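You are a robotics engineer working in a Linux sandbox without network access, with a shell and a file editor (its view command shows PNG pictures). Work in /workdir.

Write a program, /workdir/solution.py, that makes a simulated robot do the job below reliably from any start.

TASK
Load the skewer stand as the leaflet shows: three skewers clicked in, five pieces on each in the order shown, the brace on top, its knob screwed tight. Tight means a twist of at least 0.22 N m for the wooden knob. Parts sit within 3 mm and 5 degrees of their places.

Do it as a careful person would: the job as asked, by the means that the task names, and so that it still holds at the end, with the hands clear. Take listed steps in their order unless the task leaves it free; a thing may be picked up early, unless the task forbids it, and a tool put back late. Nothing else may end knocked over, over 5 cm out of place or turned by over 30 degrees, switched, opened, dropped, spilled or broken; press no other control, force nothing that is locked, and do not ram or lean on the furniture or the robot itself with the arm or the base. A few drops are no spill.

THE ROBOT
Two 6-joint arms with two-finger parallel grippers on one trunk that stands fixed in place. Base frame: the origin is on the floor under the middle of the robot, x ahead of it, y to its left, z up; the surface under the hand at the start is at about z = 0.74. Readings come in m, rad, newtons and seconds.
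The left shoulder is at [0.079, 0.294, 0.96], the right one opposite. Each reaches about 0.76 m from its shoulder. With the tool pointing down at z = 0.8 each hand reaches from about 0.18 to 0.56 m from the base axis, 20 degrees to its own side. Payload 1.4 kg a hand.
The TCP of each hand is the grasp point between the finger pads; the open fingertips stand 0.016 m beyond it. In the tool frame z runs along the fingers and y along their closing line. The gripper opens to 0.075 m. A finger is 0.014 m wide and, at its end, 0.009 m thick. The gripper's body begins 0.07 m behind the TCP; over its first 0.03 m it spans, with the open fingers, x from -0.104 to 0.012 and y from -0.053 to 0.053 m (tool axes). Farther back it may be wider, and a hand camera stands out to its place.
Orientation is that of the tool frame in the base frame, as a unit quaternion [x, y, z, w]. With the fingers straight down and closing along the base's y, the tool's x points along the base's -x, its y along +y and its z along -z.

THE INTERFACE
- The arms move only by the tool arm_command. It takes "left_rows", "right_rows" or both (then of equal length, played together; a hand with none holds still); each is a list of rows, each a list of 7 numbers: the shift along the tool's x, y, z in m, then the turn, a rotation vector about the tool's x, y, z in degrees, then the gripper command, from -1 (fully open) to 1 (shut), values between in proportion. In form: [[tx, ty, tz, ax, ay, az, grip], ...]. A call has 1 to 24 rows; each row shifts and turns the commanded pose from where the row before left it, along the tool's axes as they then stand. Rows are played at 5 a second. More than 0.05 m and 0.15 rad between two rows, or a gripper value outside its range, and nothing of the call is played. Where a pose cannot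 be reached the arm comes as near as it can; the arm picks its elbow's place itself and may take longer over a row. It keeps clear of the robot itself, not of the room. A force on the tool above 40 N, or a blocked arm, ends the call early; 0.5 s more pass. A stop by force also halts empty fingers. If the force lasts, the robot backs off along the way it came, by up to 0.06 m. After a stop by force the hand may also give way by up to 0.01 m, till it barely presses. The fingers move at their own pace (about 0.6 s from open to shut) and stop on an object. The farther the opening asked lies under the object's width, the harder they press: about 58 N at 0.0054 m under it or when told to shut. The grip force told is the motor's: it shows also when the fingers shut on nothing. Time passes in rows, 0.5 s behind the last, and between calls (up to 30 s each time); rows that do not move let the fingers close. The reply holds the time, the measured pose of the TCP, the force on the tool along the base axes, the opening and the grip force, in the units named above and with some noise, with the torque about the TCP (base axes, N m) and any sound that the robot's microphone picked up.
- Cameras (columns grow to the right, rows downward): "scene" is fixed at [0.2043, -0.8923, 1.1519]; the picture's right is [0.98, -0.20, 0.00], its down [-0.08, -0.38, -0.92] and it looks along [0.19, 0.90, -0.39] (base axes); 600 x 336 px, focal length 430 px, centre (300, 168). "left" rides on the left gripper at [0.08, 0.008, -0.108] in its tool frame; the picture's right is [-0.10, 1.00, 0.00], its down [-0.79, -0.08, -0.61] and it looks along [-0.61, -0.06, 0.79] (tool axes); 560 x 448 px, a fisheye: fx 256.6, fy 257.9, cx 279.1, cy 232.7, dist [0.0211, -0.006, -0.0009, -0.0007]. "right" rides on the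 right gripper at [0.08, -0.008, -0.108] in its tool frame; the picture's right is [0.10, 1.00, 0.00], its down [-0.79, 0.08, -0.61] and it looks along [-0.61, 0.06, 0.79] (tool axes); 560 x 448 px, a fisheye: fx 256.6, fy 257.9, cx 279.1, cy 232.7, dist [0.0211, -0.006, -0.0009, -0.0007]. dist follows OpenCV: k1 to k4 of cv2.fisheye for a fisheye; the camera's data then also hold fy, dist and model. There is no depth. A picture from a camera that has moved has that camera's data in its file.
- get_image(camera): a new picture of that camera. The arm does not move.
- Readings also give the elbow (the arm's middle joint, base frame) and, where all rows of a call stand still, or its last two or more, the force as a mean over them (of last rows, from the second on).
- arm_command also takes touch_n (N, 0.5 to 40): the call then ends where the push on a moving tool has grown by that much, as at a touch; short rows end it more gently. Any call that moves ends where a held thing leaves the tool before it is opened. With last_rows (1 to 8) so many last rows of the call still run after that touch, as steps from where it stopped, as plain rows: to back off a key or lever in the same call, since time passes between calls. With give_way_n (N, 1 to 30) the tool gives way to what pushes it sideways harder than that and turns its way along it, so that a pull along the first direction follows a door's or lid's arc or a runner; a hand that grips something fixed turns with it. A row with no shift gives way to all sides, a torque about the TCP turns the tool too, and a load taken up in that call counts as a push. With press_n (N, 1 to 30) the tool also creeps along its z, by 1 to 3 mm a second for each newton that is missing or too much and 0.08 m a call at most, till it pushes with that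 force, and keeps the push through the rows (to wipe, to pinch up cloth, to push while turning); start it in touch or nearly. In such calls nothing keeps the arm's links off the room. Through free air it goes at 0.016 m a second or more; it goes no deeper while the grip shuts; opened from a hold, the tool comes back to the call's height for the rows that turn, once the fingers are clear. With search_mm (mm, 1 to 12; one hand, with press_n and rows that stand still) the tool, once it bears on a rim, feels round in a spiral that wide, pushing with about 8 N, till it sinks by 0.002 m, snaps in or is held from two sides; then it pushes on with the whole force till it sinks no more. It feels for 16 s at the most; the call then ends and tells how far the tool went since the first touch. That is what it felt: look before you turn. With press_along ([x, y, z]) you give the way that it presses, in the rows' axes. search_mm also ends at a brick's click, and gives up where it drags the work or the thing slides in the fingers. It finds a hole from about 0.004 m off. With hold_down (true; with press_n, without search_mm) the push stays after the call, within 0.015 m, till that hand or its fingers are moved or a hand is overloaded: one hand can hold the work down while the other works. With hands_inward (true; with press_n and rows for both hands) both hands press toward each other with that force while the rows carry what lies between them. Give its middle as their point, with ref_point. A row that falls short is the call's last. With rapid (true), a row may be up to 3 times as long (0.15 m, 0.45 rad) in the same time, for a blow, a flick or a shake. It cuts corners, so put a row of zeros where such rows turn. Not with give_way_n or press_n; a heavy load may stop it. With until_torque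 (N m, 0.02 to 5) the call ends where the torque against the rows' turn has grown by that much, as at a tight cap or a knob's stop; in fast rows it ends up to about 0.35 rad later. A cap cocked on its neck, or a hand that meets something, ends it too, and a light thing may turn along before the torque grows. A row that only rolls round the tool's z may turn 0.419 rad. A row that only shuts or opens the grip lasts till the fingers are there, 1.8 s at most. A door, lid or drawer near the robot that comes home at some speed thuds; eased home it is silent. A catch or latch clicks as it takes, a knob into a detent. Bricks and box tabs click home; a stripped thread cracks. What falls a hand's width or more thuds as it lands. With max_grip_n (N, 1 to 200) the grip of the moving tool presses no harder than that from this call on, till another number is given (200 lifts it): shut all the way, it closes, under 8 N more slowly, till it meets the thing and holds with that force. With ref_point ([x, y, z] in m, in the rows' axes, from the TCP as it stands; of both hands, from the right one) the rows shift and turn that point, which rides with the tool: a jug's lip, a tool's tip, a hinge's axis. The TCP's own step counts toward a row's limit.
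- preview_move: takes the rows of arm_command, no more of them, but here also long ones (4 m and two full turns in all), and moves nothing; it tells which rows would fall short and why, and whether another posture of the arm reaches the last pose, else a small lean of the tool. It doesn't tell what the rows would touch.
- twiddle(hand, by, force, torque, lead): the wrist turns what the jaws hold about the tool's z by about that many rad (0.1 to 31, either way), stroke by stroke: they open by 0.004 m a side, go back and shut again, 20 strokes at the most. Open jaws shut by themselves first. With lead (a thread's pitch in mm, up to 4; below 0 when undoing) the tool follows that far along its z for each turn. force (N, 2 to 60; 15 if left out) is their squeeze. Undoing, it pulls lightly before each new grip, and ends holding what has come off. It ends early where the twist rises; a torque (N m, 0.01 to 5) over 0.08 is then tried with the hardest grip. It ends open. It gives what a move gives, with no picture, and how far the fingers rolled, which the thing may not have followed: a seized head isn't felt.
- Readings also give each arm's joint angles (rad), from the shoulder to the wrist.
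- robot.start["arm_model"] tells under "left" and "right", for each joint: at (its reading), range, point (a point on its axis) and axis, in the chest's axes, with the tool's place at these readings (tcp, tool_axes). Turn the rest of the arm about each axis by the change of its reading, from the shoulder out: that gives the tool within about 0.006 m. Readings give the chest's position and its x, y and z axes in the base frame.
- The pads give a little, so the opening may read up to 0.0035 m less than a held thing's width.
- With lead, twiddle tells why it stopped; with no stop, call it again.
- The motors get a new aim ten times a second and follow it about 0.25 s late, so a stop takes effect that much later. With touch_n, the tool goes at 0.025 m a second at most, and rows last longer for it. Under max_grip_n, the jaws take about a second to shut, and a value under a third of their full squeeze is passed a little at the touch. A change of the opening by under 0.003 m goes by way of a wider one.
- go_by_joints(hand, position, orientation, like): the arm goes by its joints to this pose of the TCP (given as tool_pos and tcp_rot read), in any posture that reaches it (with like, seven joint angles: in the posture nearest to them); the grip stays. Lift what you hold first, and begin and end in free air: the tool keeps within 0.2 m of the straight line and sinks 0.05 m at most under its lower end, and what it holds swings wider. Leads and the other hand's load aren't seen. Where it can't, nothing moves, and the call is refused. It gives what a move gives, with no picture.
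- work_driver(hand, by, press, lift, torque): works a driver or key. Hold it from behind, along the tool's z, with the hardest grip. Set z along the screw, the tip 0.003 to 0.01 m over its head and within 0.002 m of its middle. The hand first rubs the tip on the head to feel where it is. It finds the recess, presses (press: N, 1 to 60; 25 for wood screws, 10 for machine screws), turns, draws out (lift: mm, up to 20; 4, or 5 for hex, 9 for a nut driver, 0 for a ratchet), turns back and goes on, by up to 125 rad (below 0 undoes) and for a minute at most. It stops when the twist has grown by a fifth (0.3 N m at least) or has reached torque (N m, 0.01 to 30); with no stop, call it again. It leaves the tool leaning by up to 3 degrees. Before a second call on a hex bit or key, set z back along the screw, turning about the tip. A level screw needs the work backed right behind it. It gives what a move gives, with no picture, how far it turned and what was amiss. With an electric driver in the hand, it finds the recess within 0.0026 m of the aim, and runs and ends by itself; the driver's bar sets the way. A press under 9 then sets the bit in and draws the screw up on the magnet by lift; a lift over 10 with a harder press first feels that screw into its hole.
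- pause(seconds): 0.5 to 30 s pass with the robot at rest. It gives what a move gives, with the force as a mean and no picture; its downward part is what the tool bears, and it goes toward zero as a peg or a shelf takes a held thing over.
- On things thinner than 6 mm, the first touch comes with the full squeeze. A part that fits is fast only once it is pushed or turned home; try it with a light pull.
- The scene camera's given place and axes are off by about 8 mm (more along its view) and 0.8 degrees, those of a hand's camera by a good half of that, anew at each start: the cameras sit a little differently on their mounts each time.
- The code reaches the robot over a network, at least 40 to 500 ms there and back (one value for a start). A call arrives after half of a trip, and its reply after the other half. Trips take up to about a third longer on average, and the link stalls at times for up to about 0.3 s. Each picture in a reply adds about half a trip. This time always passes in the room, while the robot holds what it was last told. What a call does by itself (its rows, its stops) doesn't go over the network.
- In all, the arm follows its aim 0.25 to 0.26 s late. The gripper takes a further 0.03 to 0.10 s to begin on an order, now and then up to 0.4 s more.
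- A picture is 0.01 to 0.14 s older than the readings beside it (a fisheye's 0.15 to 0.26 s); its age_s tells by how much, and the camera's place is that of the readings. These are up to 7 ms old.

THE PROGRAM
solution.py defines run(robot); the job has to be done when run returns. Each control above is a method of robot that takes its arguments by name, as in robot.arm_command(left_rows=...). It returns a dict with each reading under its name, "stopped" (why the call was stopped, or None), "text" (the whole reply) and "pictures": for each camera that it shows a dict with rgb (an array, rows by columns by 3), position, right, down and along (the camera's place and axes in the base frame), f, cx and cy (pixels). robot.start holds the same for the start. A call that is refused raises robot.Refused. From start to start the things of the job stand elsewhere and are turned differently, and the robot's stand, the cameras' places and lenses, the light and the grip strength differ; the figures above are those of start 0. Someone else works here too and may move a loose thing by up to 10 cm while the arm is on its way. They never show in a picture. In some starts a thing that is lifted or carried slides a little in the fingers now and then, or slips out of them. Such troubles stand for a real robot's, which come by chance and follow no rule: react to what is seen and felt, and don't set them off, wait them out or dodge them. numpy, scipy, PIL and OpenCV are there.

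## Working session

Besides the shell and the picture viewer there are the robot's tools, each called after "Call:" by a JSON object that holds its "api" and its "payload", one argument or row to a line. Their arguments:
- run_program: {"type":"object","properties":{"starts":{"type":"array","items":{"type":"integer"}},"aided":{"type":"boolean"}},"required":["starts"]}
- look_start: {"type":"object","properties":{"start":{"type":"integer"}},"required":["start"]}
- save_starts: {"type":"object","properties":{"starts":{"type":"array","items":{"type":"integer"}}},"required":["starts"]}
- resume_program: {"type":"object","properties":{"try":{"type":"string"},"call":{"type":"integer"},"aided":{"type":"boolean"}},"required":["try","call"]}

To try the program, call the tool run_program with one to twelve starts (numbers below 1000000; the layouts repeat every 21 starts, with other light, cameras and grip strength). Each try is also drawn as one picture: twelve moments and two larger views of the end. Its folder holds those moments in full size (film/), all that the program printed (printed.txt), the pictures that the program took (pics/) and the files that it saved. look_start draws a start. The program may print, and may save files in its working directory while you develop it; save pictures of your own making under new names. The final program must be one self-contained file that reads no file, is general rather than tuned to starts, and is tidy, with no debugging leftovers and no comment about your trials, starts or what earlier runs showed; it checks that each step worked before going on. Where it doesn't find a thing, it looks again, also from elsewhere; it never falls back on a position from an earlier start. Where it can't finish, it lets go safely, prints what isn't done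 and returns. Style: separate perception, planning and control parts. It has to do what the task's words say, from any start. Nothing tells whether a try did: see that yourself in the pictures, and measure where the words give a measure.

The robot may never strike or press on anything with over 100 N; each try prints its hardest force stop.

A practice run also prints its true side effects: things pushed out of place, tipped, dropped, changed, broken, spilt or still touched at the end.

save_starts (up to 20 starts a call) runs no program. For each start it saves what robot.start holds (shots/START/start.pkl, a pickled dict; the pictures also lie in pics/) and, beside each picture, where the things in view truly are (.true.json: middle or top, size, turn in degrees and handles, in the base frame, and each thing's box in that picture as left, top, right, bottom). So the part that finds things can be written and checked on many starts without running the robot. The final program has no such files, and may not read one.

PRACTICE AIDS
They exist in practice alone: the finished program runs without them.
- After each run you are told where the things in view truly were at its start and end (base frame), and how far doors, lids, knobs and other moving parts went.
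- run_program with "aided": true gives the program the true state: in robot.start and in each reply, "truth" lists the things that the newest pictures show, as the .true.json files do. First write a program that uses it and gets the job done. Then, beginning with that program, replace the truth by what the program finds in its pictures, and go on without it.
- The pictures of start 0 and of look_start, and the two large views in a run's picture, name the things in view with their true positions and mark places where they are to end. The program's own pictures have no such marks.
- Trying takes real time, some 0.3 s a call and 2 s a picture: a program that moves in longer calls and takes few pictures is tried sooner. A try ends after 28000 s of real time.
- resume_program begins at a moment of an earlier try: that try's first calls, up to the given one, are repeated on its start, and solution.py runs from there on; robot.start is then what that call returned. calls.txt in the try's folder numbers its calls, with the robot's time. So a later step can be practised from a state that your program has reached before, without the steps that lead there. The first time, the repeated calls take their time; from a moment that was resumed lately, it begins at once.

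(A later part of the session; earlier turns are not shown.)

Call:
{"api": "run_program", "payload": {
  "starts": [46,211,213,218]
}}

```text
start 46: the program ran to its end; ended at 1248 s after 689 calls; force stops 4, the hardest at 72 N; side effects: none; picture: runs/033_start46/film.png
truly, at the start (base frame, m): skewer stand middle [0.456, -0.114, 0.831], turned -91.0 degrees; three-armed brace middle [0.389, -0.391, 0.773], turned -94.0 degrees; red onion piece middle [0.522, 0.084, 0.759], turned -129.0 degrees; red onion piece middle [0.67, 0.163, 0.749], turned -50.0 degrees; red onion piece middle [0.354, 0.149, 0.759], turned -78.0 degrees; pork cube middle [0.427, 0.19, 0.763], turned 21.0 degrees; pork cube middle [0.626, 0.057, 0.763], turned 149.0 degrees; pork cube middle [0.618, -0.035, 0.753], turned -10.0 degrees; pickle chunk middle [0.609, 0.297, 0.749], turned 51.0 degrees; pickle chunk middle [0.297, -0.028, 0.749], turned 134.0 degrees; pickle chunk middle [0.411, 0.31, 0.749], turned -41.0 degrees; smoked sausage chunk middle [0.48, 0.203, 0.761], turned 110.0 degrees; smoked sausage chunk middle [0.292, 0.146, 0.751], turned -83.0 degrees; smoked sausage chunk middle [0.342, 0.286, 0.751], turned -18.0 degrees; pineapple chunk middle [0.47, 0.281, 0.75], turned 31.0 degrees; pineapple chunk middle [0.325, 0.2, 0.76], turned -5.0 degrees
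truly, at the end (base frame, m): skewer stand middle [0.456, -0.114, 0.831], turned -91.0 degrees; three-armed brace middle [0.441, -0.114, 0.902], turned -91.0 degrees; red onion piece middle [0.487, -0.17, 0.779], turned -96.0 degrees; red onion piece middle [0.49, -0.06, 0.779], turned -110.0 degrees; red onion piece middle [0.393, -0.113, 0.779], turned -127.0 degrees; pork cube middle [0.392, -0.111, 0.802], turned -32.0 degrees; pork cube middle [0.488, -0.06, 0.802], turned 150.0 degrees; pork cube middle [0.486, -0.17, 0.802], turned -61.0 degrees; pickle chunk middle [0.393, -0.112, 0.825], turned 24.0 degrees; pickle chunk middle [0.487, -0.171, 0.825], turned 101.0 degrees; pickle chunk middle [0.49, -0.06, 0.825], turned -89.0 degrees; smoked sausage chunk middle [0.49, -0.06, 0.846], turned 85.0 degrees; smoked sausage chunk middle [0.486, -0.169, 0.846], turned -100.0 degrees; smoked sausage chunk middle [0.392, -0.112, 0.846], turned -3.0 degrees; pineapple chunk middle [0.49, -0.058, 0.867], turned 43.0 degrees; pineapple chunk middle [0.486, -0.17, 0.867], turned -62.0 degrees
 [0.42, 0.26, 0.27, 0.28, 0.42, 0.42, 0.42, 0.29, 0.27, 0.27, 0.26]
    new knob [ 604.87 -366.61  759.5 ] tilt 61 score 0.53 4
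search 602 12 {'skewer': 0, 'onion': 0, 'pork': 0, 'pickle': 0, 'sausage': 0, 'pineapple': 0, 'brace': 0, 'knob': 1}
[602 1017s] knob right [ 604.87 -366.61  759.5 ] to [ 278.27 -261.73  767.  ] cost 2.46 tilt 33 hold -30
    ways ['60: 0.57', '178: 0.70', '176: 0.71', '69: 0.54']
    examine [  7.51  -2.07 -11.75] tilt 176 agree 0.71
Setback with the knob: it lies otherwise than it seemed
[604 1050s] knob right [ 612.38 -368.68  747.75] to [ 278.27 -131.88  758.08] cost 5.44 tilt 44 hold -44
    gone knob [ 612.38 -368.68  747.75]
Setback with the knob: it isn't where it was
Setback with the knob: it isn't to be seen
    follow stand [-1.33  0.17 -0.01] [0.42, 0.29, 0.31, 0.35, 0.42, 0.42, 0.43, 0.32, 0.31, 0.3, 0.29]
search 631 11 {'skewer': 0, 'onion': 0, 'pork': 0, 'pickle': 0, 'sausage': 0, 'pineapple': 0, 'brace': 0, 'knob': 0}
Setback with the knob: it isn't to be seen
    follow stand [-0.41 -0.24 -0.  ] [0.46, 0.33, 0.33, 0.37, 0.46, 0.46, 0.46, 0.35, 0.34, 0.33, 0.33]
    new knob [ 604.37 -368.31  753.56] tilt 147 score 0.61 4
search 657 12 {'skewer': 0, 'onion': 0, 'pork': 0, 'pickle': 0, 'sausage': 0, 'pineapple': 0, 'brace': 0, 'knob': 1}
[657 1141s] knob right [ 604.37 -368.31  753.56] to [ 278.27 -131.99  758.09] cost 3.83 tilt 26 hold -57
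    ways ['145: 0.37', '177: 0.55', '177: 0.33', '77: 0.28']
    examine [ 9.26  2.57 -6.93] tilt 177 agree 0.55
Setback with the knob: it lies otherwise than it seemed
[659 1173s] knob right [ 613.63 -365.74  746.63] to [ 278.27 -131.88  758.08] cost 5.08 tilt 44 hold -44
    gone knob [ 613.63 -365.74  746.63]
Setback with the knob: it isn't where it was
Setback with the knob: it isn't to be seen
    follow stand [ 0.1  -0.49  0.  ] [0.41, 0.27, 0.28, 0.29, 0.41, 0.41, 0.41, 0.29, 0.28, 0.27, 0.27]
    new knob [ 606.95 -367.83  753.46] tilt 143 score 0.62 4
search 688 12 {'skewer': 0, 'onion': 0, 'pork': 0, 'pickle': 0, 'sausage': 0, 'pineapple': 0, 'brace': 0, 'knob': 1}
Traceback (most recent call last):
  File "solution.py", line 2289, in run
    job.work()
    ~~~~~~~~^^
  File "solution.py", line 1889, in work
    self.load_stand()
    ~~~~~~~~~~~~~~~^^
  File "solution.py", line 1897, in load_stand
    raise Setback(f"no headway with the {kind.name}")
<run_path>.Setback: no headway with the knob
Giving up: no headway with the knob
Not done: 1 x knob, tightening the knob

start 211: the program ran to its end; ended at 1080 s after 593 calls; force stops 0; side effects: none; picture: runs/033_start211/film.png
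truly, at the start (base frame, m): skewer stand middle [0.365, -0.12, 0.831], turned -90.0 degrees; three-armed brace middle [0.299, -0.398, 0.773], turned -84.0 degrees; red onion piece middle [0.234, 0.275, 0.749], turned 62.0 degrees; red onion piece middle [0.512, 0.293, 0.749], turned -119.0 degrees; red onion piece middle [0.389, 0.206, 0.759], turned -107.0 degrees; pork cube middle [0.369, 0.309, 0.753], turned -2.0 degrees; pork cube middle [0.51, -0.207, 0.753], turned -30.0 degrees; pork cube middle [0.456, 0.091, 0.763], turned 1.0 degrees; pickle chunk middle [0.316, 0.23, 0.759], turned -60.0 degrees; pickle chunk middle [0.399, 0.059, 0.759], turned -120.0 degrees; pickle chunk middle [0.319, 0.298, 0.749], turned 90.0 degrees; smoked sausage chunk middle [0.525, 0.083, 0.761], turned -82.0 degrees; smoked sausage chunk middle [0.509, 0.019, 0.751], turned -68.0 degrees; smoked sausage chunk middle [0.507, 0.211, 0.761], turned -64.0 degrees; pineapple chunk middle [0.418, 0.15, 0.76], turned -2.0 degrees; pineapple chunk middle [0.197, -0.065, 0.75], turned -64.0 degrees
truly, at the end (base frame, m): skewer stand middle [0.365, -0.12, 0.831], turned -90.0 degrees; three-armed brace middle [0.348, -0.12, 0.902], turned -90.0 degrees; red onion piece middle [0.397, -0.064, 0.779], turned 61.0 degrees; red onion piece middle [0.3, -0.119, 0.779], turned 174.0 degrees; red onion piece middle [0.396, -0.175, 0.779], turned -156.0 degrees; pork cube middle [0.301, -0.119, 0.802], turned -30.0 degrees; pork cube middle [0.396, -0.175, 0.802], turned -60.0 degrees; pork cube middle [0.397, -0.064, 0.802], turned -45.0 degrees; pickle chunk middle [0.301, -0.119, 0.825], turned -105.0 degrees; pickle chunk middle [0.397, -0.176, 0.825], turned -135.0 degrees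; pickle chunk middle [0.396, -0.064, 0.825], turned 91.0 degrees; smoked sausage chunk middle [0.397, -0.063, 0.846], turned -104.0 degrees; smoked sausage chunk middle [0.396, -0.176, 0.846], turned -97.0 degrees; smoked sausage chunk middle [0.302, -0.119, 0.846], turned -146.0 degrees; pineapple chunk middle [0.301, -0.119, 0.867], turned -61.0 degrees; pineapple chunk middle [0.396, -0.176, 0.867], turned 179.0 degrees
.27] [0.15 0.1  0.36] agree 0.77
    shows [ 0.42  0.   -1.07] [-0.35  0.3   0.2 ] agree 0.64
[493 844s] knob right [ 557.94 -424.94  767.35] to [ 362.7  -120.23  944.01] cost 0.17 tilt 18 hold 18
    ways ['1: 0.87', '1: 0.87', '1: 0.87', '57: 0.79']
    examine [-2.68 -3.43 -0.55] tilt 1 agree 0.87
    at [ 1.2   0.28 -0.72] [-0.48  0.41 -0.89] agree 0.83 short [1.63 1.73 0.65]
    gap 31.8 held [ 1.22 -0.81  1.39]
    in hand [-0.73 -0.51  0.57] [ 0.46  0.76 -0.  ] agree 0.78
    stand [-0.42  4.26  1.35] [ 0.67 -0.5   0.48] agree 0.74
    miss [1.89 3.73] height 22.7 lean 1.1
      aim [1.21 1.24] twist 0.0 height 6.4
      aim [0.56 0.39] twist 0.0 height 7.0
    in hand [-1.29 -0.42  1.47] [ 0.58 -0.33 -0.87] agree 0.86
    stand [1.11 3.94 1.24] [ 0.59 -0.55  0.11] agree 0.78
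    miss [ 1.72 -1.01] height 6.4 lean 1.0
      aim [ 1.72 -1.01] twist 0.0 height 6.4
      aim [-1.79 -0.37] twist 0.0 height 6.6
      aim [0.09 0.23] twist 0.0 height 6.4
    dipped 5.7 off [-0.14  0.51] F [-1.3 -1.1 -0.3]
    thread: below mouth 5.7 then 5.6 [-0.5 -1.2 -1.6]
    stand [-3.26  0.3   1.66] [0.22 0.31 0.4 ] agree 0.66
    shows 0.66490436
    stand [1.32 7.54 1.76] [ 1.5  -0.62  0.25] agree 0.54
[519] tighten right angle 3.32 tilt 0 [ 361.81 -118.05  945.69]
    stroke [ 363.58 -119.32  209.76] F [2.7 1.3 3.2] M [-0.37  0.53  0.04]
    stroke [ 362.94 -118.28  206.01] F [ 3.2  1.3 -0.1] M [-0.13  0.29  0.06]
    stroke [ 363.82 -119.42  205.6 ] F [ 2.1 -0.1 -0.4] M [-0.06  0.04  0.04]
    stroke [ 362.79 -118.32  207.01] F [4.6 1.4 2.7] M [-0.33  0.62  0.04]
    stroke [ 362.82 -118.37  205.26] F [5.4 2.9 2.5] M [-0.41  0.76  0.05]
    stroke [ 363.58 -118.8   204.68] F [1.7 0.  1.3] M [-0.07  0.11  0.07]
    stroke [ 362.9  -117.78  203.73] F [4.6 0.7 1.6] M [-0.35  0.57  0.05]
    stroke [ 362.87 -118.29  203.01] F [3.  0.8 3. ] M [-0.33  0.52  0.05]
    stroke [ 363.13 -118.68  202.76] F [2.  0.5 1.7] M [-0.2   0.41  0.08]
    stroke [ 363.44 -119.98  201.92] F [2.8 2.1 1.6] M [-0.21  0.33  0.05]
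    > 583 stopped in row 12 (right hand): the torque grew by the amount asked; the commanded pose is now the measured on
    stroke [ 362.35 -119.63  200.98] F [-1.3  1.1  0. ] M [-0.44  0.28 -0.12]
      twist 0.09 [-0.21  0.2  -0.03] az 46.1
      twist 0.24 [-0.17  0.21  0.12] az 46.0
      twist 0.30 [-0.18  0.21  0.18] az 46.1
      twist 0.35 [-0.11  0.07  0.23] az 45.7
      twist 0.49 [-0.37  0.43  0.37] az 45.4
The stand is loaded and its knob is tight.

start 213: the program ran to its end; ended at 1330 s after 662 calls; force stops 0; side effects: none; picture: runs/033_start213/film.png
truly, at the start (base frame, m): skewer stand middle [0.367, -0.116, 0.831], turned -92.0 degrees; three-armed brace middle [0.3, -0.397, 0.773], turned -86.0 degrees; red onion piece middle [0.444, 0.145, 0.759], turned 35.0 degrees; red onion piece middle [0.474, 0.288, 0.749], turned -108.0 degrees; red onion piece middle [0.391, 0.287, 0.749], turned -77.0 degrees; pork cube middle [0.267, 0.205, 0.763], turned -73.0 degrees; pork cube middle [0.511, -0.198, 0.753], turned 149.0 degrees; pork cube middle [0.382, 0.084, 0.763], turned -87.0 degrees; pickle chunk middle [0.555, 0.218, 0.754], turned 98.0 degrees; pickle chunk middle [0.541, 0.293, 0.749], turned 163.0 degrees; pickle chunk middle [0.41, 0.034, 0.755], turned 8.0 degrees; smoked sausage chunk middle [0.192, 0.158, 0.751], turned 0.0 degrees; smoked sausage chunk middle [0.331, 0.246, 0.761], turned 95.0 degrees; smoked sausage chunk middle [0.528, -0.092, 0.751], turned 50.0 degrees; pineapple chunk middle [0.383, 0.205, 0.76], turned -10.0 degrees; pineapple chunk middle [0.48, 0.211, 0.76], turned 45.0 degrees
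truly, at the end (base frame, m): skewer stand middle [0.367, -0.116, 0.831], turned -92.0 degrees; three-armed brace middle [0.35, -0.116, 0.902], turned -92.0 degrees; red onion piece middle [0.397, -0.173, 0.779], turned 80.0 degrees; red onion piece middle [0.4, -0.061, 0.779], turned -152.0 degrees; red onion piece middle [0.302, -0.114, 0.779], turned -42.0 degrees; pork cube middle [0.301, -0.114, 0.802], turned -16.0 degrees; pork cube middle [0.397, -0.172, 0.802], turned 120.0 degrees; pork cube middle [0.399, -0.062, 0.802], turned -47.0 degrees; pickle chunk middle [0.401, -0.061, 0.825], turned 63.0 degrees; pickle chunk middle [0.303, -0.113, 0.825], turned 128.0 degrees; pickle chunk middle [0.397, -0.172, 0.825], turned 165.0 degrees; smoked sausage chunk middle [0.4, -0.061, 0.846], turned -27.0 degrees; smoked sausage chunk middle [0.302, -0.113, 0.846], turned 26.0 degrees; smoked sausage chunk middle [0.397, -0.172, 0.846], turned 30.0 degrees; pineapple chunk middle [0.4, -0.061, 0.867], turned -48.0 degrees; pineapple chunk middle [0.397, -0.173, 0.867], turned 28.0 degrees
.0 of 31.5 off [-0.63  0.65] F [ 0.1  1.1 -0.3] gap 28.8
    stand [0.59 2.66 0.18] [ 0.45 -0.39  0.15] agree 0.77
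    shows [ 0.23  0.11 -0.93] [0.09 0.82 0.21] agree 0.62
[567 1083s] knob right [ 554.91 -401.32  766.35] to [ 357.47 -121.77  944.  ] cost 0.17 tilt 18 hold 18
    ways ['0: 0.84', '1: 0.84', '64: 0.71', '0: 0.84']
    examine [-0.49 -1.29  0.87] tilt 0 agree 0.84
    at [0.73 1.55 1.13] [-0.18 -0.53 -0.25] agree 0.83 short [-5.08  0.6  -0.17]
    gap 33.6 held [-0.71 -0.29 -0.84]
    in hand [ 0.87  0.07 -0.06] [ 0.65  0.65 -0.48] agree 0.82
    stand [-1.72  3.87  0.21] [ 0.31 -0.09 -0.04] agree 0.76
    miss [0.55 3.42] height 21.1 lean 1.2
      aim [1.16 1.3 ] twist 0.0 height 8.0
      aim [-1.35 -0.9 ] twist 0.0 height 8.4
      aim [-0.37  0.13] twist 0.0 height 8.3
    in hand [0.77 0.1  0.07] [-0.83  0.55  0.03] agree 0.81
    stand [-1.83  3.29  0.39] [ 0.25 -0.09 -0.18] agree 0.79
    miss [-1.19 -0.25] height 8.0 lean 1.7
      aim [-1.19 -0.25] twist 0.0 height 8.0
      aim [-0.24  0.28] twist 0.0 height 7.9
    dipped 5.2 off [1.04 0.13] F [ 0.1 -0.3 -0.9]
    thread: below mouth 5.2 then 5.6 [-0.9  0.6 -2.3]
    stand [1.86 1.03 1.25] [ 0.39 -0.43  0.3 ] agree 0.67
    shows 0.6741407
    stand [-0.13  3.14  0.89] [ 0.57 -0.43 -0.12] agree 0.51
[590] tighten right angle 3.32 tilt 0 [ 355.8  -120.66  944.87]
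    stroke [ 356.61 -119.84  208.88] F [3.2 0.3 2.3] M [-0.31  0.51  0.07]
    stroke [ 356.56 -119.5   207.31] F [0.9 0.3 0.5] M [-0.07  0.12  0.05]
    stroke [ 356.67 -119.76  206.4 ] F [-0.2 -0.9  1.2] M [ 0.15 -0.12  0.01]
    stroke [ 356.66 -119.66  204.85] F [1.3 0.  0.3] M [-0.16  0.31  0.04]
    stroke [ 356.64 -119.73  204.51] F [0.7 0.6 0.8] M [-0.02  0.03  0.01]
    stroke [ 356.48 -119.33  203.89] F [2.9 2.2 0.9] M [-0.19  0.36  0.05]
    stroke [ 356.35 -119.8   202.59] F [ 0.1  0.7 -1.2] M [-0.04  0.18  0.06]
    stroke [ 355.97 -119.29  201.25] F [-0.4  0.  -0.6] M [ 0.36 -0.47  0.  ]
    stroke [ 357.01 -120.01  201.16] F [-0.8 -1.7  0.8] M [ 0.47 -0.63  0.07]
    stroke [ 357.22 -120.26  201.59] F [ 0.4 -0.3  1. ] M [ 0.08 -0.14  0.05]
    > 654 stopped in row 12 (right hand): the torque grew by the amount asked; the commanded pose is now the measured on
    stroke [ 355.2  -119.37  199.2 ] F [0.  0.6 0.5] M [-0.29  0.31 -0.04]
      twist 0.14 [-0.19  0.19  0.1 ] az 45.9
      twist 0.23 [-0.19  0.21  0.19] az 45.8
      twist 0.41 [-0.51  0.53  0.37] az 45.6
The stand is loaded and its knob is tight.

start 218: the program ran to its end; ended at 1147 s after 567 calls; force stops 0; side effects: none; picture: runs/033_start218/film.png
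truly, at the start (base frame, m): skewer stand middle [0.415, -0.12, 0.831], turned -90.0 degrees; three-armed brace middle [0.391, -0.486, 0.757], turned 3.0 degrees; red onion piece middle [0.627, 0.195, 0.749], turned -19.0 degrees; red onion piece middle [0.573, -0.056, 0.749], turned 137.0 degrees; red onion piece middle [0.304, 0.149, 0.759], turned -78.0 degrees; pork cube middle [0.37, 0.207, 0.763], turned -139.0 degrees; pork cube middle [0.578, 0.275, 0.753], turned 25.0 degrees; pork cube middle [0.54, 0.024, 0.753], turned -58.0 degrees; pickle chunk middle [0.451, 0.269, 0.754], turned 113.0 degrees; pickle chunk middle [0.429, 0.152, 0.759], turned -85.0 degrees; pickle chunk middle [0.38, 0.278, 0.749], turned 140.0 degrees; smoked sausage chunk middle [0.462, 0.053, 0.761], turned -78.0 degrees; smoked sausage chunk middle [0.308, 0.294, 0.751], turned -43.0 degrees; smoked sausage chunk middle [0.6, 0.134, 0.758], turned 148.0 degrees; pineapple chunk middle [0.299, 0.234, 0.76], turned -38.0 degrees; pineapple chunk middle [0.304, 0.085, 0.76], turned -101.0 degrees
truly, at the end (base frame, m): skewer stand middle [0.415, -0.12, 0.831], turned -90.0 degrees; three-armed brace middle [0.423, -0.134, 0.902], turned 30.0 degrees; red onion piece middle [0.351, -0.12, 0.779], turned -34.0 degrees; red onion piece middle [0.446, -0.175, 0.779], turned 158.0 degrees; red onion piece middle [0.447, -0.064, 0.779], turned -98.0 degrees; pork cube middle [0.448, -0.175, 0.802], turned -149.0 degrees; pork cube middle [0.448, -0.064, 0.802], turned 47.0 degrees; pork cube middle [0.351, -0.119, 0.802], turned -33.0 degrees; pickle chunk middle [0.35, -0.119, 0.825], turned -13.0 degrees; pickle chunk middle [0.448, -0.175, 0.825], turned -98.0 degrees;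 pickle chunk middle [0.447, -0.065, 0.825], turned 163.0 degrees; smoked sausage chunk middle [0.447, -0.064, 0.846], turned -81.0 degrees; smoked sausage chunk middle [0.447, -0.175, 0.846], turned -95.0 degrees; smoked sausage chunk middle [0.351, -0.119, 0.846], turned 106.0 degrees; pineapple chunk middle [0.448, -0.065, 0.867], turned -15.0 degrees; pineapple chunk middle [0.446, -0.175, 0.867], turned -165.0 degrees
.51 -126.12  944.  ] cost 0.18 tilt 10 hold 10
    ways ['2: 0.87', '77: 0.53', '168: 0.33', '153: 0.58']
    examine [ 1.71 -1.13  0.07] tilt 2 agree 0.87
    at [-1.67  2.24  0.2 ] [-0.09 -0.22 -0.95] agree 0.86 short [-0.84  1.16 -1.07]
    gap 33.1 held [-0.86  1.15 -1.06]
    in hand [-0.22  0.16 -0.19] [-0.48 -0.1   0.44] agree 0.90
    stand [-0.18  3.21  1.15] [0.13 0.07 0.1 ] agree 0.83
    miss [3.54 0.13] height 24.4 lean 0.9
      aim [1.25 1.78] twist 0.0 height 6.8
      aim [-0.12 -0.22] twist 0.0 height 7.0
    in hand [-0.16  0.11 -0.33] [-0.58 -0.07  0.49] agree 0.88
    stand [0.18 2.65 0.89] [ 0.32  0.14 -0.03] agree 0.78
    miss [ 0.44 -1.23] height 7.4 lean 0.5
      aim [ 0.44 -1.23] twist 0.0 height 7.4
      aim [-1.51  1.39] twist 0.0 height 8.2
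      aim [0.37 0.75] twist 0.0 height 8.1
      aim [-1.77  0.06] twist 0.0 height 10.4
      aim [-0.69  0.36] twist 0.0 height 10.4
      aim [-0.69  0.36] twist 0.0 height 10.4
    dipped 3.7 off [ 0.5  -1.23] F [-1.9  0.  -1.6]
    thread: below mouth 3.7 then 5.8 [1.  2.  1.5]
    stand [ 2.56 -1.25  0.35] [-0.47 -0.45  0.4 ] agree 0.74
    shows 0.91166115
    stand [-0.99  2.66  1.71] [ 0.04  0.25 -0.08] agree 0.43
[493] tighten right angle 3.32 tilt 0 [ 408.43 -123.62  945.71]
    stroke [ 408.7  -124.02  208.8 ] F [ 1.2  1.4 -0.9] M [-0.06  0.01  0.08]
    stroke [ 408.41 -124.24  203.63] F [ 2.1  1.2 -1.2] M [-0.12  0.32  0.05]
    stroke [ 408.61 -124.52  201.05] F [3.3 0.6 0. ] M [0.03 0.14 0.07]
    stroke [ 408.39 -123.89  200.45] F [1.8 1.9 0.1] M [-0.01  0.15  0.08]
    stroke [ 408.52 -125.08  203.91] F [2.6 1.9 0.9] M [-0.12  0.3   0.02]
    stroke [ 408.76 -125.28  202.09] F [ 2.3  0.5 -0.1] M [-0.02  0.04  0.05]
    stroke [ 408.73 -124.58  202.69] F [ 1.5  0.  -0.4] M [ 0.11 -0.12  0.04]
    stroke [ 408.65 -124.84  200.55] F [2.9 1.7 1.9] M [-0.16  0.29  0.07]
    stroke [ 408.59 -124.63  200.25] F [2.2 0.6 1.8] M [-0.02  0.14  0.06]
    stroke [ 408.51 -124.66  199.19] F [-1.1 -0.7 -0.2] M [ 0.17 -0.51  0.04]
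    > 557 stopped in row 13 (right hand): the torque grew by the amount asked; the commanded pose is now the measured on
    stroke [ 407.65 -125.6   196.1 ] F [-2.5  0.7 -0.1] M [-0.05  0.03 -0.07]
      twist 0.06 [-0.02  0.02 -0.01] az 30.4
      twist 0.13 [-0.07  0.09  0.06] az 30.3
      twist 0.23 [0.02 0.02 0.16] az 30.3
      twist 0.35 [-0.01  0.01  0.28] az 30.1
      twist 0.47 [-0.09  0.18  0.4 ] az 29.5
The stand is loaded and its knob is tight.
```

```bash
cd /workdir; for s in 46 211 213 218; do echo == $s; grep -nE "^\[|Setback|survey|search|heard: [^s]|left the tool|stopped in|Lost" runs/033_start$s/printed.txt | cut -c1-170 | head -90; done | head -230
```

```text
== 46
18:survey 24 stand [ 458.51 -112.31  740.  ] {'skewer': 3, 'onion': 3, 'pork': 3, 'pickle': 3, 'sausage': 3, 'pineapple': 3, 'brace': 1, 'knob': 1}
19:[24 27s] skewer right [ 554.95 -348.16  774.5 ] to [ 488.56 -168.82  770.5 ] cost 0.22 tilt 18 hold 18
38:[43 83s] skewer right [ 545.1  -457.48  774.5 ] to [492.43 -58.03 770.5 ] cost 0.25 tilt 25 hold 25
58:[66 115s] skewer right [ 551.1  -403.47  774.5 ] to [ 394.55 -110.08  770.5 ] cost 0.25 tilt 25 hold 25
76:[84 142s] onion right [359.07 151.05 760.7 ] to [ 394.55 -110.08  840.5 ] cost 1.24 tilt 25 hold 25
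96:[105 176s] onion right [526.29  84.74 759.75] to [ 488.56 -168.82  840.5 ] cost 1.67 tilt 38 hold 38
114:[123 209s] onion left [673.96 162.38 748.49] to [492.43 -58.03 840.5 ] cost 1.96 tilt 44 hold 44
128:    > 140 stopped in row 2 (left hand): the force on the tool changed by as much as was asked; the commanded pose now li
133:[144 244s] pork left [432.26 191.46 762.91] to [ 394.55 -110.08  836.  ] cost 1.11 tilt 32 hold 32
156:[165 278s] pork left [629.39  56.78 763.71] to [492.43 -58.03 836.  ] cost 1.38 tilt 44 hold 44
176:[186 309s] pork right [620.14 -36.32 753.01] to [ 488.56 -168.82  836.  ] cost 2.93 tilt 50 hold 50
194:[218 356s] pickle right [299.99 -25.24 748.5 ] to [ 488.56 -168.82  840.  ] cost 0.73 tilt 25 hold 25
212:[237 389s] pickle left [615.37 296.98 748.65] to [ 394.55 -110.08  840.  ] cost 0.85 tilt 32 hold 32
231:[261 426s] pickle left [417.19 311.49 748.68] to [492.43 -58.03 840.  ] cost 1.00 tilt 38 hold 38
250:[281 457s] sausage right [296.64 148.98 751.9 ] to [ 488.56 -168.82  850.  ] cost 0.52 tilt 18 hold 18
268:[303 496s] sausage left [347.7  289.2  751.66] to [ 394.55 -110.08  850.  ] cost 0.66 tilt 32 hold 32
287:[323 531s] sausage left [486.48 204.01 761.  ] to [492.43 -58.03 850.  ] cost 0.78 tilt 38 hold 38
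306:[344 561s] pineapple right [330.8  202.84 760.6 ] to [ 488.56 -168.82  871.5 ] cost 0.57 tilt 32 hold 32
325:[365 597s] pineapple left [588.63 177.2  760.24] to [ 394.55 -110.08  871.5 ] cost 0.58 tilt 32 hold 32
352:[391 634s] pineapple left [476.96 282.25 749.5 ] to [492.43 -58.03 871.5 ] cost 1.01 tilt 38 hold 38
369:[409 663s] brace right [ 404.17 -390.61  764.86] to [ 458.51 -112.31  895.5 ] cost 0.14 tilt 17 hold 18
374:    > 422 stopped in row 8 (right hand): the held thing left the tool; the commanded pose is now the measured one
375:Setback with the brace: it slipped out of the jaws
378:search 448 12 {'skewer': 0, 'onion': 0, 'pork': 0, 'pickle': 0, 'sausage': 0, 'pineapple': 0, 'brace': 1, 'knob': 1}
379:[448 714s] brace right [ 448.79 -354.24  747.97] to [ 458.72 -112.15  895.5 ] cost 0.25 tilt 18 hold 18
403:[473 764s] knob right [ 628.33 -505.95  765.45] to [ 458.72 -112.15  944.  ] cost 0.63 tilt 38 hold 38
408:    > 485 stopped in row 8 (right hand): the held thing left the tool; the commanded pose is now the measured one
409:Setback with the knob: it slipped out of the jaws
412:search 511 12 {'skewer': 0, 'onion': 0, 'pork': 0, 'pickle': 0, 'sausage': 0, 'pineapple': 0, 'brace': 0, 'knob': 1}
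413:[511 816s] knob right [ 604.29 -366.77  766.34] to [ 458.57 -112.31  943.99] cost 0.30 tilt 25 hold 25
416:Setback with the knob: it lies otherwise than it seemed
417:[513 841s] knob right [ 613.44 -368.46  746.55] to [ 278.27 -131.88  758.08] cost 3.33 tilt 44 hold -44
419:Setback with the knob: it isn't where it was
420:Setback with the knob: it isn't to be seen
423:search 540 11 {'skewer': 0, 'onion': 0, 'pork': 0, 'pickle': 0, 'sausage': 0, 'pineapple': 0, 'brace': 0, 'knob': 1}
424:[540 878s] knob right [ 603.06 -362.81  767.05] to [ 458.15 -111.71  943.98] cost 1.30 tilt 25 hold 25
427:Setback with the knob: it lies otherwise than it seemed
428:[542 904s] knob right [ 614.59 -368.63  746.66] to [ 278.27 -131.88  758.08] cost 3.00 tilt 44 hold -44
430:Setback with the knob: it isn't where it was
431:Setback with the knob: it isn't to be seen
434:search 571 12 {'skewer': 0, 'onion': 0, 'pork': 0, 'pickle': 0, 'sausage': 0, 'pineapple': 0, 'brace': 0, 'knob': 1}
435:[571 942s] knob left [236.21 635.72 766.24] to [ 458.53 -112.57  943.98] cost 1.76 tilt 50 hold 50
436:    > 572 stopped in row 21 (left hand): the force on the tool passed its limit at 47 N (the readings are from after the
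437:Setback with the knob: stopped in row 21 (left hand): the force on the tool passed its limit at 47 N (the readings are from after the stop); the commanded pose is now
438:[572 973s] knob left [236.21 635.72 766.24] to [ 458.53 -112.57  943.98] cost 1.76 tilt 50 hold 50
439:    > 573 stopped in row 4 (left hand): the force on the tool passed its limit at 47 N (the readings are from after the 
440:Setback with the knob: stopped in row 4 (left hand): the force on the tool passed its limit at 47 N (the readings are from after the stop); the commanded pose is now 
441:[573 974s] knob left [236.21 635.72 766.24] to [ 458.53 -112.57  943.98] cost 3.04 tilt 50 hold 50
442:    > 574 stopped in row 4 (left hand): the force on the tool passed its limit at 56 N (the readings are from after the 
443:Setback with the knob: stopped in row 4 (left hand): the force on the tool passed its limit at 56 N (the readings are from after the stop); the commanded pose is now 
444:[574 976s] knob left [236.21 635.72 766.24] to [ 458.53 -112.57  943.98] cost 4.04 tilt 50 hold 50
445:    > 575 stopped in row 3 (left hand): the force on the tool passed its limit at 72 N (the readings are from after the 
446:Setback with the knob: stopped in row 3 (left hand): the force on the tool passed its limit at 72 N (the readings are from after the stop); the commanded pose is now 
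447:[575 977s] knob left [236.21 635.72 766.24] to [383.27 158.27 777.  ] cost 0.36 tilt 0 hold -0
449:Setback with the knob: it isn't where it was
450:Setback with the knob: it isn't to be seen
453:search 602 12 {'skewer': 0, 'onion': 0, 'pork': 0, 'pickle': 0, 'sausage': 0, 'pineapple': 0, 'brace': 0, 'knob': 1}
454:[602 1017s] knob right [ 604.87 -366.61  759.5 ] to [ 278.27 -261.73  767.  ] cost 2.46 tilt 33 hold -30
457:Setback with the knob: it lies otherwise than it seemed
458:[604 1050s] knob right [ 612.38 -368.68  747.75] to [ 278.27 -131.88  758.08] cost 5.44 tilt 44 hold -44
460:Setback with the knob: it isn't where it was
461:Setback with the knob: it isn't to be seen
463:search 631 11 {'skewer': 0, 'onion': 0, 'pork': 0, 'pickle': 0, 'sausage': 0, 'pineapple': 0, 'brace': 0, 'knob': 0}
464:Setback with the knob: it isn't to be seen
467:search 657 12 {'skewer': 0, 'onion': 0, 'pork': 0, 'pickle': 0, 'sausage': 0, 'pineapple': 0, 'brace': 0, 'knob': 1}
468:[657 1141s] knob right [ 604.37 -368.31  753.56] to [ 278.27 -131.99  758.09] cost 3.83 tilt 26 hold -57
471:Setback with the knob: it lies otherwise than it seemed
472:[659 1173s] knob right [ 613.63 -365.74  746.63] to [ 278.27 -131.88  758.08] cost 5.08 tilt 44 hold -44
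474:Setback with the knob: it isn't where it was
475:Setback with the knob: it isn't to be seen
478:search 688 12 {'skewer': 0, 'onion': 0, 'pork': 0, 'pickle': 0, 'sausage': 0, 'pineapple': 0, 'brace': 0, 'knob': 1}
487:    raise Setback(f"no headway with the {kind.name}")
488:<run_path>.Setback: no headway with the knob
== 211
18:survey 24 stand [ 363.47 -120.18  740.  ] {'skewer': 3, 'onion': 3, 'pork': 3, 'pickle': 3, 'sausage': 3, 'pineapple': 3, 'brace': 1, 'knob': 1}
19:[24 25s] skewer right [ 460.6 -379.2  774.5] to [ 395.94 -175.33  770.5 ] cost 0.04 tilt 10 hold 10
39:[43 80s] skewer right [ 467.65 -434.36  774.5 ] to [395.   -64.48 770.5 ] cost 0.04 tilt 10 hold 10
61:[65 110s] skewer right [ 453.9  -324.79  774.5 ] to [ 299.48 -120.72  770.5 ] cost 0.05 tilt 10 hold 10
79:[82 135s] onion left [506.16 293.92 748.41] to [ 299.48 -120.72  840.5 ] cost 1.52 tilt 32 hold 32
96:[100 166s] onion right [384.26 205.7  759.85] to [ 395.94 -175.33  840.5 ] cost 1.75 tilt 38 hold 38
114:[122 212s] onion left [228.52 273.85 750.35] to [395.   -64.48 840.5 ] cost 2.26 tilt 20 hold -20
117:    > 128 stopped in row 4 (left hand): the force on the tool changed by as much as was asked; the commanded pose now li
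119:    > 131 stopped in row 3 (left hand): the force on the tool changed by as much as was asked; the commanded pose now li
121:Setback with the onion: the jaws don't get round it
122:Setback with the onion: there is no way to take it
138:search 158 12 {'skewer': 0, 'onion': 1, 'pork': 3, 'pickle': 3, 'sausage': 3, 'pineapple': 3, 'brace': 1, 'knob': 1}
139:[158 260s] onion left [227.87 273.97 750.68] to [394.53 -64.35 840.5 ] cost 2.19 tilt 20 hold -20
142:    > 163 stopped in row 4 (left hand): the force on the tool changed by as much as was asked; the commanded pose now li
144:    > 167 stopped in row 3 (left hand): the force on the tool changed by as much as was asked; the commanded pose now li
146:Setback with the onion: the jaws don't get round it
147:Setback with the onion: there is no way to take it
163:search 194 12 {'skewer': 0, 'onion': 1, 'pork': 3, 'pickle': 3, 'sausage': 3, 'pineapple': 3, 'brace': 1, 'knob': 1}
164:[194 336s] onion left [227.23 275.71 749.34] to [394.35 -64.61 840.51] cost 3.43 tilt 20 hold -20
187:[219 401s] pork right [ 508.02 -207.15  753.15] to [ 395.05 -175.46  851.01] cost 0.90 tilt 10 hold 10
205:[240 437s] pork left [363.56 309.83 752.24] to [ 298.7  -120.63  836.01] cost 1.04 tilt 32 hold 32
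224:[261 474s] pork left [452.27  91.02 762.81] to [394.35 -64.61 836.01] cost 1.07 tilt 32 hold 32
252:[286 512s] pickle right [395.07  59.65 759.77] to [ 395.05 -175.46  840.01] cost 0.68 tilt 25 hold 25
270:[305 547s] pickle left [311.02 229.36 759.97] to [ 298.7  -120.63  840.01] cost 0.69 tilt 25 hold 25
287:[325 579s] pickle left [311.96 297.36 749.2 ] to [394.35 -64.61 840.01] cost 0.72 tilt 25 hold 25
307:[347 612s] sausage left [503.02 212.36 760.36] to [ 298.7  -120.63  850.01] cost 0.46 tilt 25 hold 25
324:[365 642s] sausage left [521.3   83.36 760.03] to [394.35 -64.61 850.01] cost 0.48 tilt 25 hold 25
343:[385 673s] sausage right [505.3   19.75 750.93] to [ 395.05 -175.46  850.01] cost 0.52 tilt 25 hold 25
361:[407 709s] pineapple left [413.47 150.09 759.65] to [ 298.7  -120.63  871.51] cost 0.41 tilt 25 hold 25
378:[424 738s] pineapple left [438.5  272.82 754.49] to [394.35 -64.61 871.51] cost 0.55 tilt 25 hold 25
397:[445 771s] pineapple right [193.75 -66.43 750.74] to [ 395.05 -175.46  871.51] cost 1.65 tilt 20 hold -20
414:[466 808s] brace right [ 314.82 -396.86  765.45] to [ 362.7  -120.23  895.51] cost 0.07 tilt 10 hold 10
447:[493 844s] knob right [ 557.94 -424.94  767.35] to [ 362.7  -120.23  944.01] cost 0.17 tilt 18 hold 18
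468:[519] tighten right angle 3.32 tilt 0 [ 361.81 -118.05  945.69]
479:    > 583 stopped in row 12 (right hand): the torque grew by the amount asked; the commanded pose is now the measured on
== 213
18:survey 24 stand [ 357.63 -122.08  740.  ] {'skewer': 3, 'onion': 3, 'pork': 3, 'pickle': 3, 'sausage': 3, 'pineapple': 3, 'brace': 1, 'knob': 1}
19:[24 28s] skewer right [ 448.36 -393.03  774.5 ] to [ 387.27 -178.8   770.5 ] cost 0.04 tilt 10 hold 10
40:[44 88s] skewer right [ 451.52 -448.2   774.5 ] to [391.93 -68.05 770.5 ] cost 0.04 tilt 10 hold 10
77:[78 140s] skewer right [ 445.58 -338.33  774.5 ] to [ 293.68 -119.38  770.5 ] cost 0.05 tilt 10 hold 10
97:[97 172s] onion left [387.22 280.7  747.81] to [ 293.68 -119.38  840.5 ] cost 1.47 tilt 25 hold 25
114:[117 209s] onion right [438.3  137.68 759.6 ] to [ 387.27 -178.8   840.5 ] cost 1.54 tilt 32 hold 32
134:[140 255s] onion left [469.69 280.59 748.73] to [391.93 -68.05 840.5 ] cost 1.56 tilt 32 hold 32
151:[160 291s] pork right [ 500.27 -206.13  754.07] to [ 387.27 -178.8   851.  ] cost 0.90 tilt 10 hold 10
171:[182 332s] pork right [375.3   77.32 763.71] to [391.93 -68.05 851.  ] cost 1.01 tilt 18 hold 18
191:[203 369s] pork left [262.18 199.36 764.25] to [ 293.68 -119.38  836.  ] cost 1.11 tilt 25 hold 25
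206:    > 220 stopped in row 9 (left hand): the force on the tool changed by as much as was asked; the commanded pose now li
211:[224 411s] pickle left [536.73 284.51 749.36] to [ 293.68 -119.38  840.  ] cost 0.69 tilt 25 hold 25
229:[242 449s] pickle left [550.  210.  753.8] to [391.93 -68.05 840.  ] cost 0.81 tilt 16 hold 32
248:[262 486s] pickle right [403.13  27.51 755.67] to [ 387.27 -178.8   840.  ] cost 0.97 tilt 13 hold -20
279:[293 544s] sausage right [ 518.56 -100.47  751.84] to [ 387.27 -178.8   850.  ] cost 0.30 tilt 18 hold 18
297:[312 581s] sausage left [327.67 239.21 761.84] to [ 293.68 -119.38  850.  ] cost 0.42 tilt 25 hold 25
315:[330 615s] sausage left [185.6  153.38 752.89] to [391.93 -68.05 850.  ] cost 1.54 tilt 30 hold -30
319:Setback with the sausage: it isn't where it was
320:Setback with the sausage: it isn't to be seen
327:search 357 12 {'skewer': 0, 'onion': 0, 'pork': 0, 'pickle': 0, 'sausage': 1, 'pineapple': 3, 'brace': 1, 'knob': 1}
328:[357 655s] sausage left [185.31 153.49 752.82] to [391.9  -67.75 850.  ] cost 1.60 tilt 30 hold -30
331:Setback with the sausage: it lies otherwise than it seemed
332:Setback with the sausage: there is no way to take it
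339:search 384 12 {'skewer': 0, 'onion': 0, 'pork': 0, 'pickle': 0, 'sausage': 1, 'pineapple': 3, 'brace': 1, 'knob': 1}
340:[384 713s] sausage left [185.11 156.31 751.67] to [392.17 -67.89 850.  ] cost 3.90 tilt 30 hold -30
343:Setback with the sausage: it lies otherwise than it seemed
344:Setback with the sausage: there is no way to take it
351:search 410 11 {'skewer': 0, 'onion': 0, 'pork': 0, 'pickle': 0, 'sausage': 1, 'pineapple': 3, 'brace': 1, 'knob': 1}
352:[410 774s] sausage left [185.84 153.29 753.96] to [273.72 153.72 761.5 ] cost 3.89 tilt 30 hold -30
356:Setback with the sausage: it isn't where it was
357:Setback with the sausage: it isn't to be seen
364:search 438 12 {'skewer': 0, 'onion': 0, 'pork': 0, 'pickle': 0, 'sausage': 1, 'pineapple': 3, 'brace': 1, 'knob': 1}
365:[438 835s] sausage left [185.38 153.85 752.69] to [273.72  83.72 761.5 ] cost 3.47 tilt 20 hold -20
372:[452 877s] sausage right [273.72  83.72 761.5 ] to [391.79 -67.75 850.  ] cost 0.21 tilt 10 hold 10
390:[473 914s] pineapple left [475.37 203.64 759.86] to [ 293.53 -119.06  871.5 ] cost 0.42 tilt 25 hold 25
395:Setback with the pineapple: the jaws missed it
396:[483 938s] pineapple left [471.69 202.43 759.59] to [ 293.53 -119.06  871.5 ] cost 0.42 tilt 25 hold 25
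399:Setback with the pineapple: it isn't where it was
400:[485 942s] pineapple left [377.94 198.64 760.14] to [391.79 -67.75 871.5 ] cost 0.42 tilt 25 hold 25
418:[503 972s] pineapple right [437.41 148.76 760.58] to [ 387.09 -178.5   871.5 ] cost 0.60 tilt 32 hold 32
436:[523 1009s] pineapple left [257.82 271.56 752.13] to [ 293.53 -119.06  871.5 ] cost 0.65 tilt 18 hold 18
455:[543 1045s] brace right [ 302.19 -400.66  764.95] to [ 357.47 -121.77  895.5 ] cost 0.07 tilt 9 hold 10
476:    > 564 stopped in row 4 (right hand): the force on the tool changed by as much as was asked; the commanded pose now l
480:[567 1083s] knob right [ 554.91 -401.32  766.35] to [ 357.47 -121.77  944.  ] cost 0.17 tilt 18 hold 18
501:[590] tighten right angle 3.32 tilt 0 [ 355.8  -120.66  944.87]
512:    > 654 stopped in row 12 (right hand): the torque grew by the amount asked; the commanded pose is now the measured on
== 218
18:survey 24 stand [ 408.57 -126.09  740.  ] {'skewer': 3, 'onion': 3, 'pork': 3, 'pickle': 3, 'sausage': 3, 'pineapple': 3, 'brace': 1, 'knob': 1}
19:[24 31s] skewer right [ 517.2  -332.08  774.5 ] to [ 440.02 -181.84  770.5 ] cost 0.08 tilt 10 hold 10
43:[47 93s] skewer right [ 517.39 -442.6   774.5 ] to [441.12 -70.99 770.5 ] cost 0.13 tilt 18 hold 18
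61:[64 125s] skewer right [ 517.11 -387.97  774.5 ] to [ 344.57 -125.45  770.5 ] cost 0.13 tilt 18 hold 18
81:[82 155s] onion right [300.46 142.78 761.04] to [441.12 -70.99 840.5 ] cost 1.24 tilt 18 hold 18
100:[103 195s] onion left [622.98 186.96 748.29] to [ 344.57 -125.45  840.5 ] cost 1.51 tilt 32 hold 32
119:[125 240s] onion right [566.62 -63.78 748.56] to [ 440.02 -181.84  840.5 ] cost 1.62 tilt 32 hold 32
139:[147 283s] pork right [366.87 201.37 763.7 ] to [ 440.02 -181.84  836.  ] cost 1.16 tilt 32 hold 32
157:[164 320s] pork left [534.37  16.53 753.84] to [ 344.57 -125.45  836.  ] cost 1.30 tilt 32 hold 32
175:[188 365s] pork left [576.29 266.71 753.1 ] to [441.12 -70.99 836.  ] cost 1.40 tilt 32 hold 32
194:[210 409s] pickle right [425.03 145.43 760.  ] to [ 440.02 -181.84  840.  ] cost 0.76 tilt 32 hold 32
212:[230 449s] pickle left [448.03 261.52 753.73] to [ 344.57 -125.45  840.  ] cost 0.84 tilt 21 hold 32
230:[250 488s] pickle left [376.42 271.74 749.07] to [441.12 -70.99 840.  ] cost 0.94 tilt 32 hold 32
247:[269 523s] sausage right [457.08  46.82 761.99] to [441.12 -70.99 850.  ] cost 0.32 tilt 18 hold 18
266:[291 566s] sausage left [596.32 126.8  756.73] to [ 344.57 -125.45  850.  ] cost 2.33 tilt 23 hold 50
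269:Setback with the sausage: it lies otherwise than it seemed
270:[294 574s] sausage left [595.12 125.5  756.97] to [ 344.57 -125.45  850.  ] cost 2.66 tilt 27 hold 57
287:Setback with the sausage: it isn't to be seen
294:search 337 12 {'skewer': 0, 'onion': 0, 'pork': 0, 'pickle': 0, 'sausage': 1, 'pineapple': 3, 'brace': 1, 'knob': 1}
295:[337 640s] sausage right [305.96 289.07 751.3 ] to [ 439.88 -181.91  850.  ] cost 0.96 tilt 44 hold 44
312:    > 357 stopped in row 3 (right hand): the force on the tool changed by as much as was asked; the commanded pose now l
314:    > 358 stopped in row 2 (right hand): the force on the tool changed by as much as was asked; the commanded pose now l
330:    > 367 stopped in row 2 (right hand): the force on the tool changed by as much as was asked; the commanded pose now l
332:    > 368 stopped in row 2 (right hand): the force on the tool changed by as much as was asked; the commanded pose now l
340:    > 373 stopped in row 2 (right hand): the force on the tool changed by as much as was asked; the commanded pose now l
342:    > 374 stopped in row 2 (right hand): the force on the tool changed by as much as was asked; the commanded pose now l
352:[381 728s] pineapple right [299.55  79.06 760.62] to [ 439.88 -181.91  871.5 ] cost 0.20 tilt 10 hold 10
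370:[400 769s] pineapple left [526.82 213.78 760.24] to [ 344.52 -125.4   871.5 ] cost 0.56 tilt 32 hold 32
388:[418 802s] pineapple left [296.39 229.04 760.88] to [441.14 -71.06 871.5 ] cost 1.25 tilt 33 hold -40
405:[436 835s] brace right [ 381.07 -476.8   746.58] to [ 408.51 -126.12  895.5 ] cost 0.21 tilt 10 hold 10
429:[467 885s] knob right [ 499.95 -268.53  766.98] to [ 408.51 -126.12  944.  ] cost 0.18 tilt 10 hold 10
453:[493] tighten right angle 3.32 tilt 0 [ 408.43 -123.62  945.71]
464:    > 557 stopped in row 13 (right hand): the torque grew by the amount asked; the commanded pose is now the measured on
```

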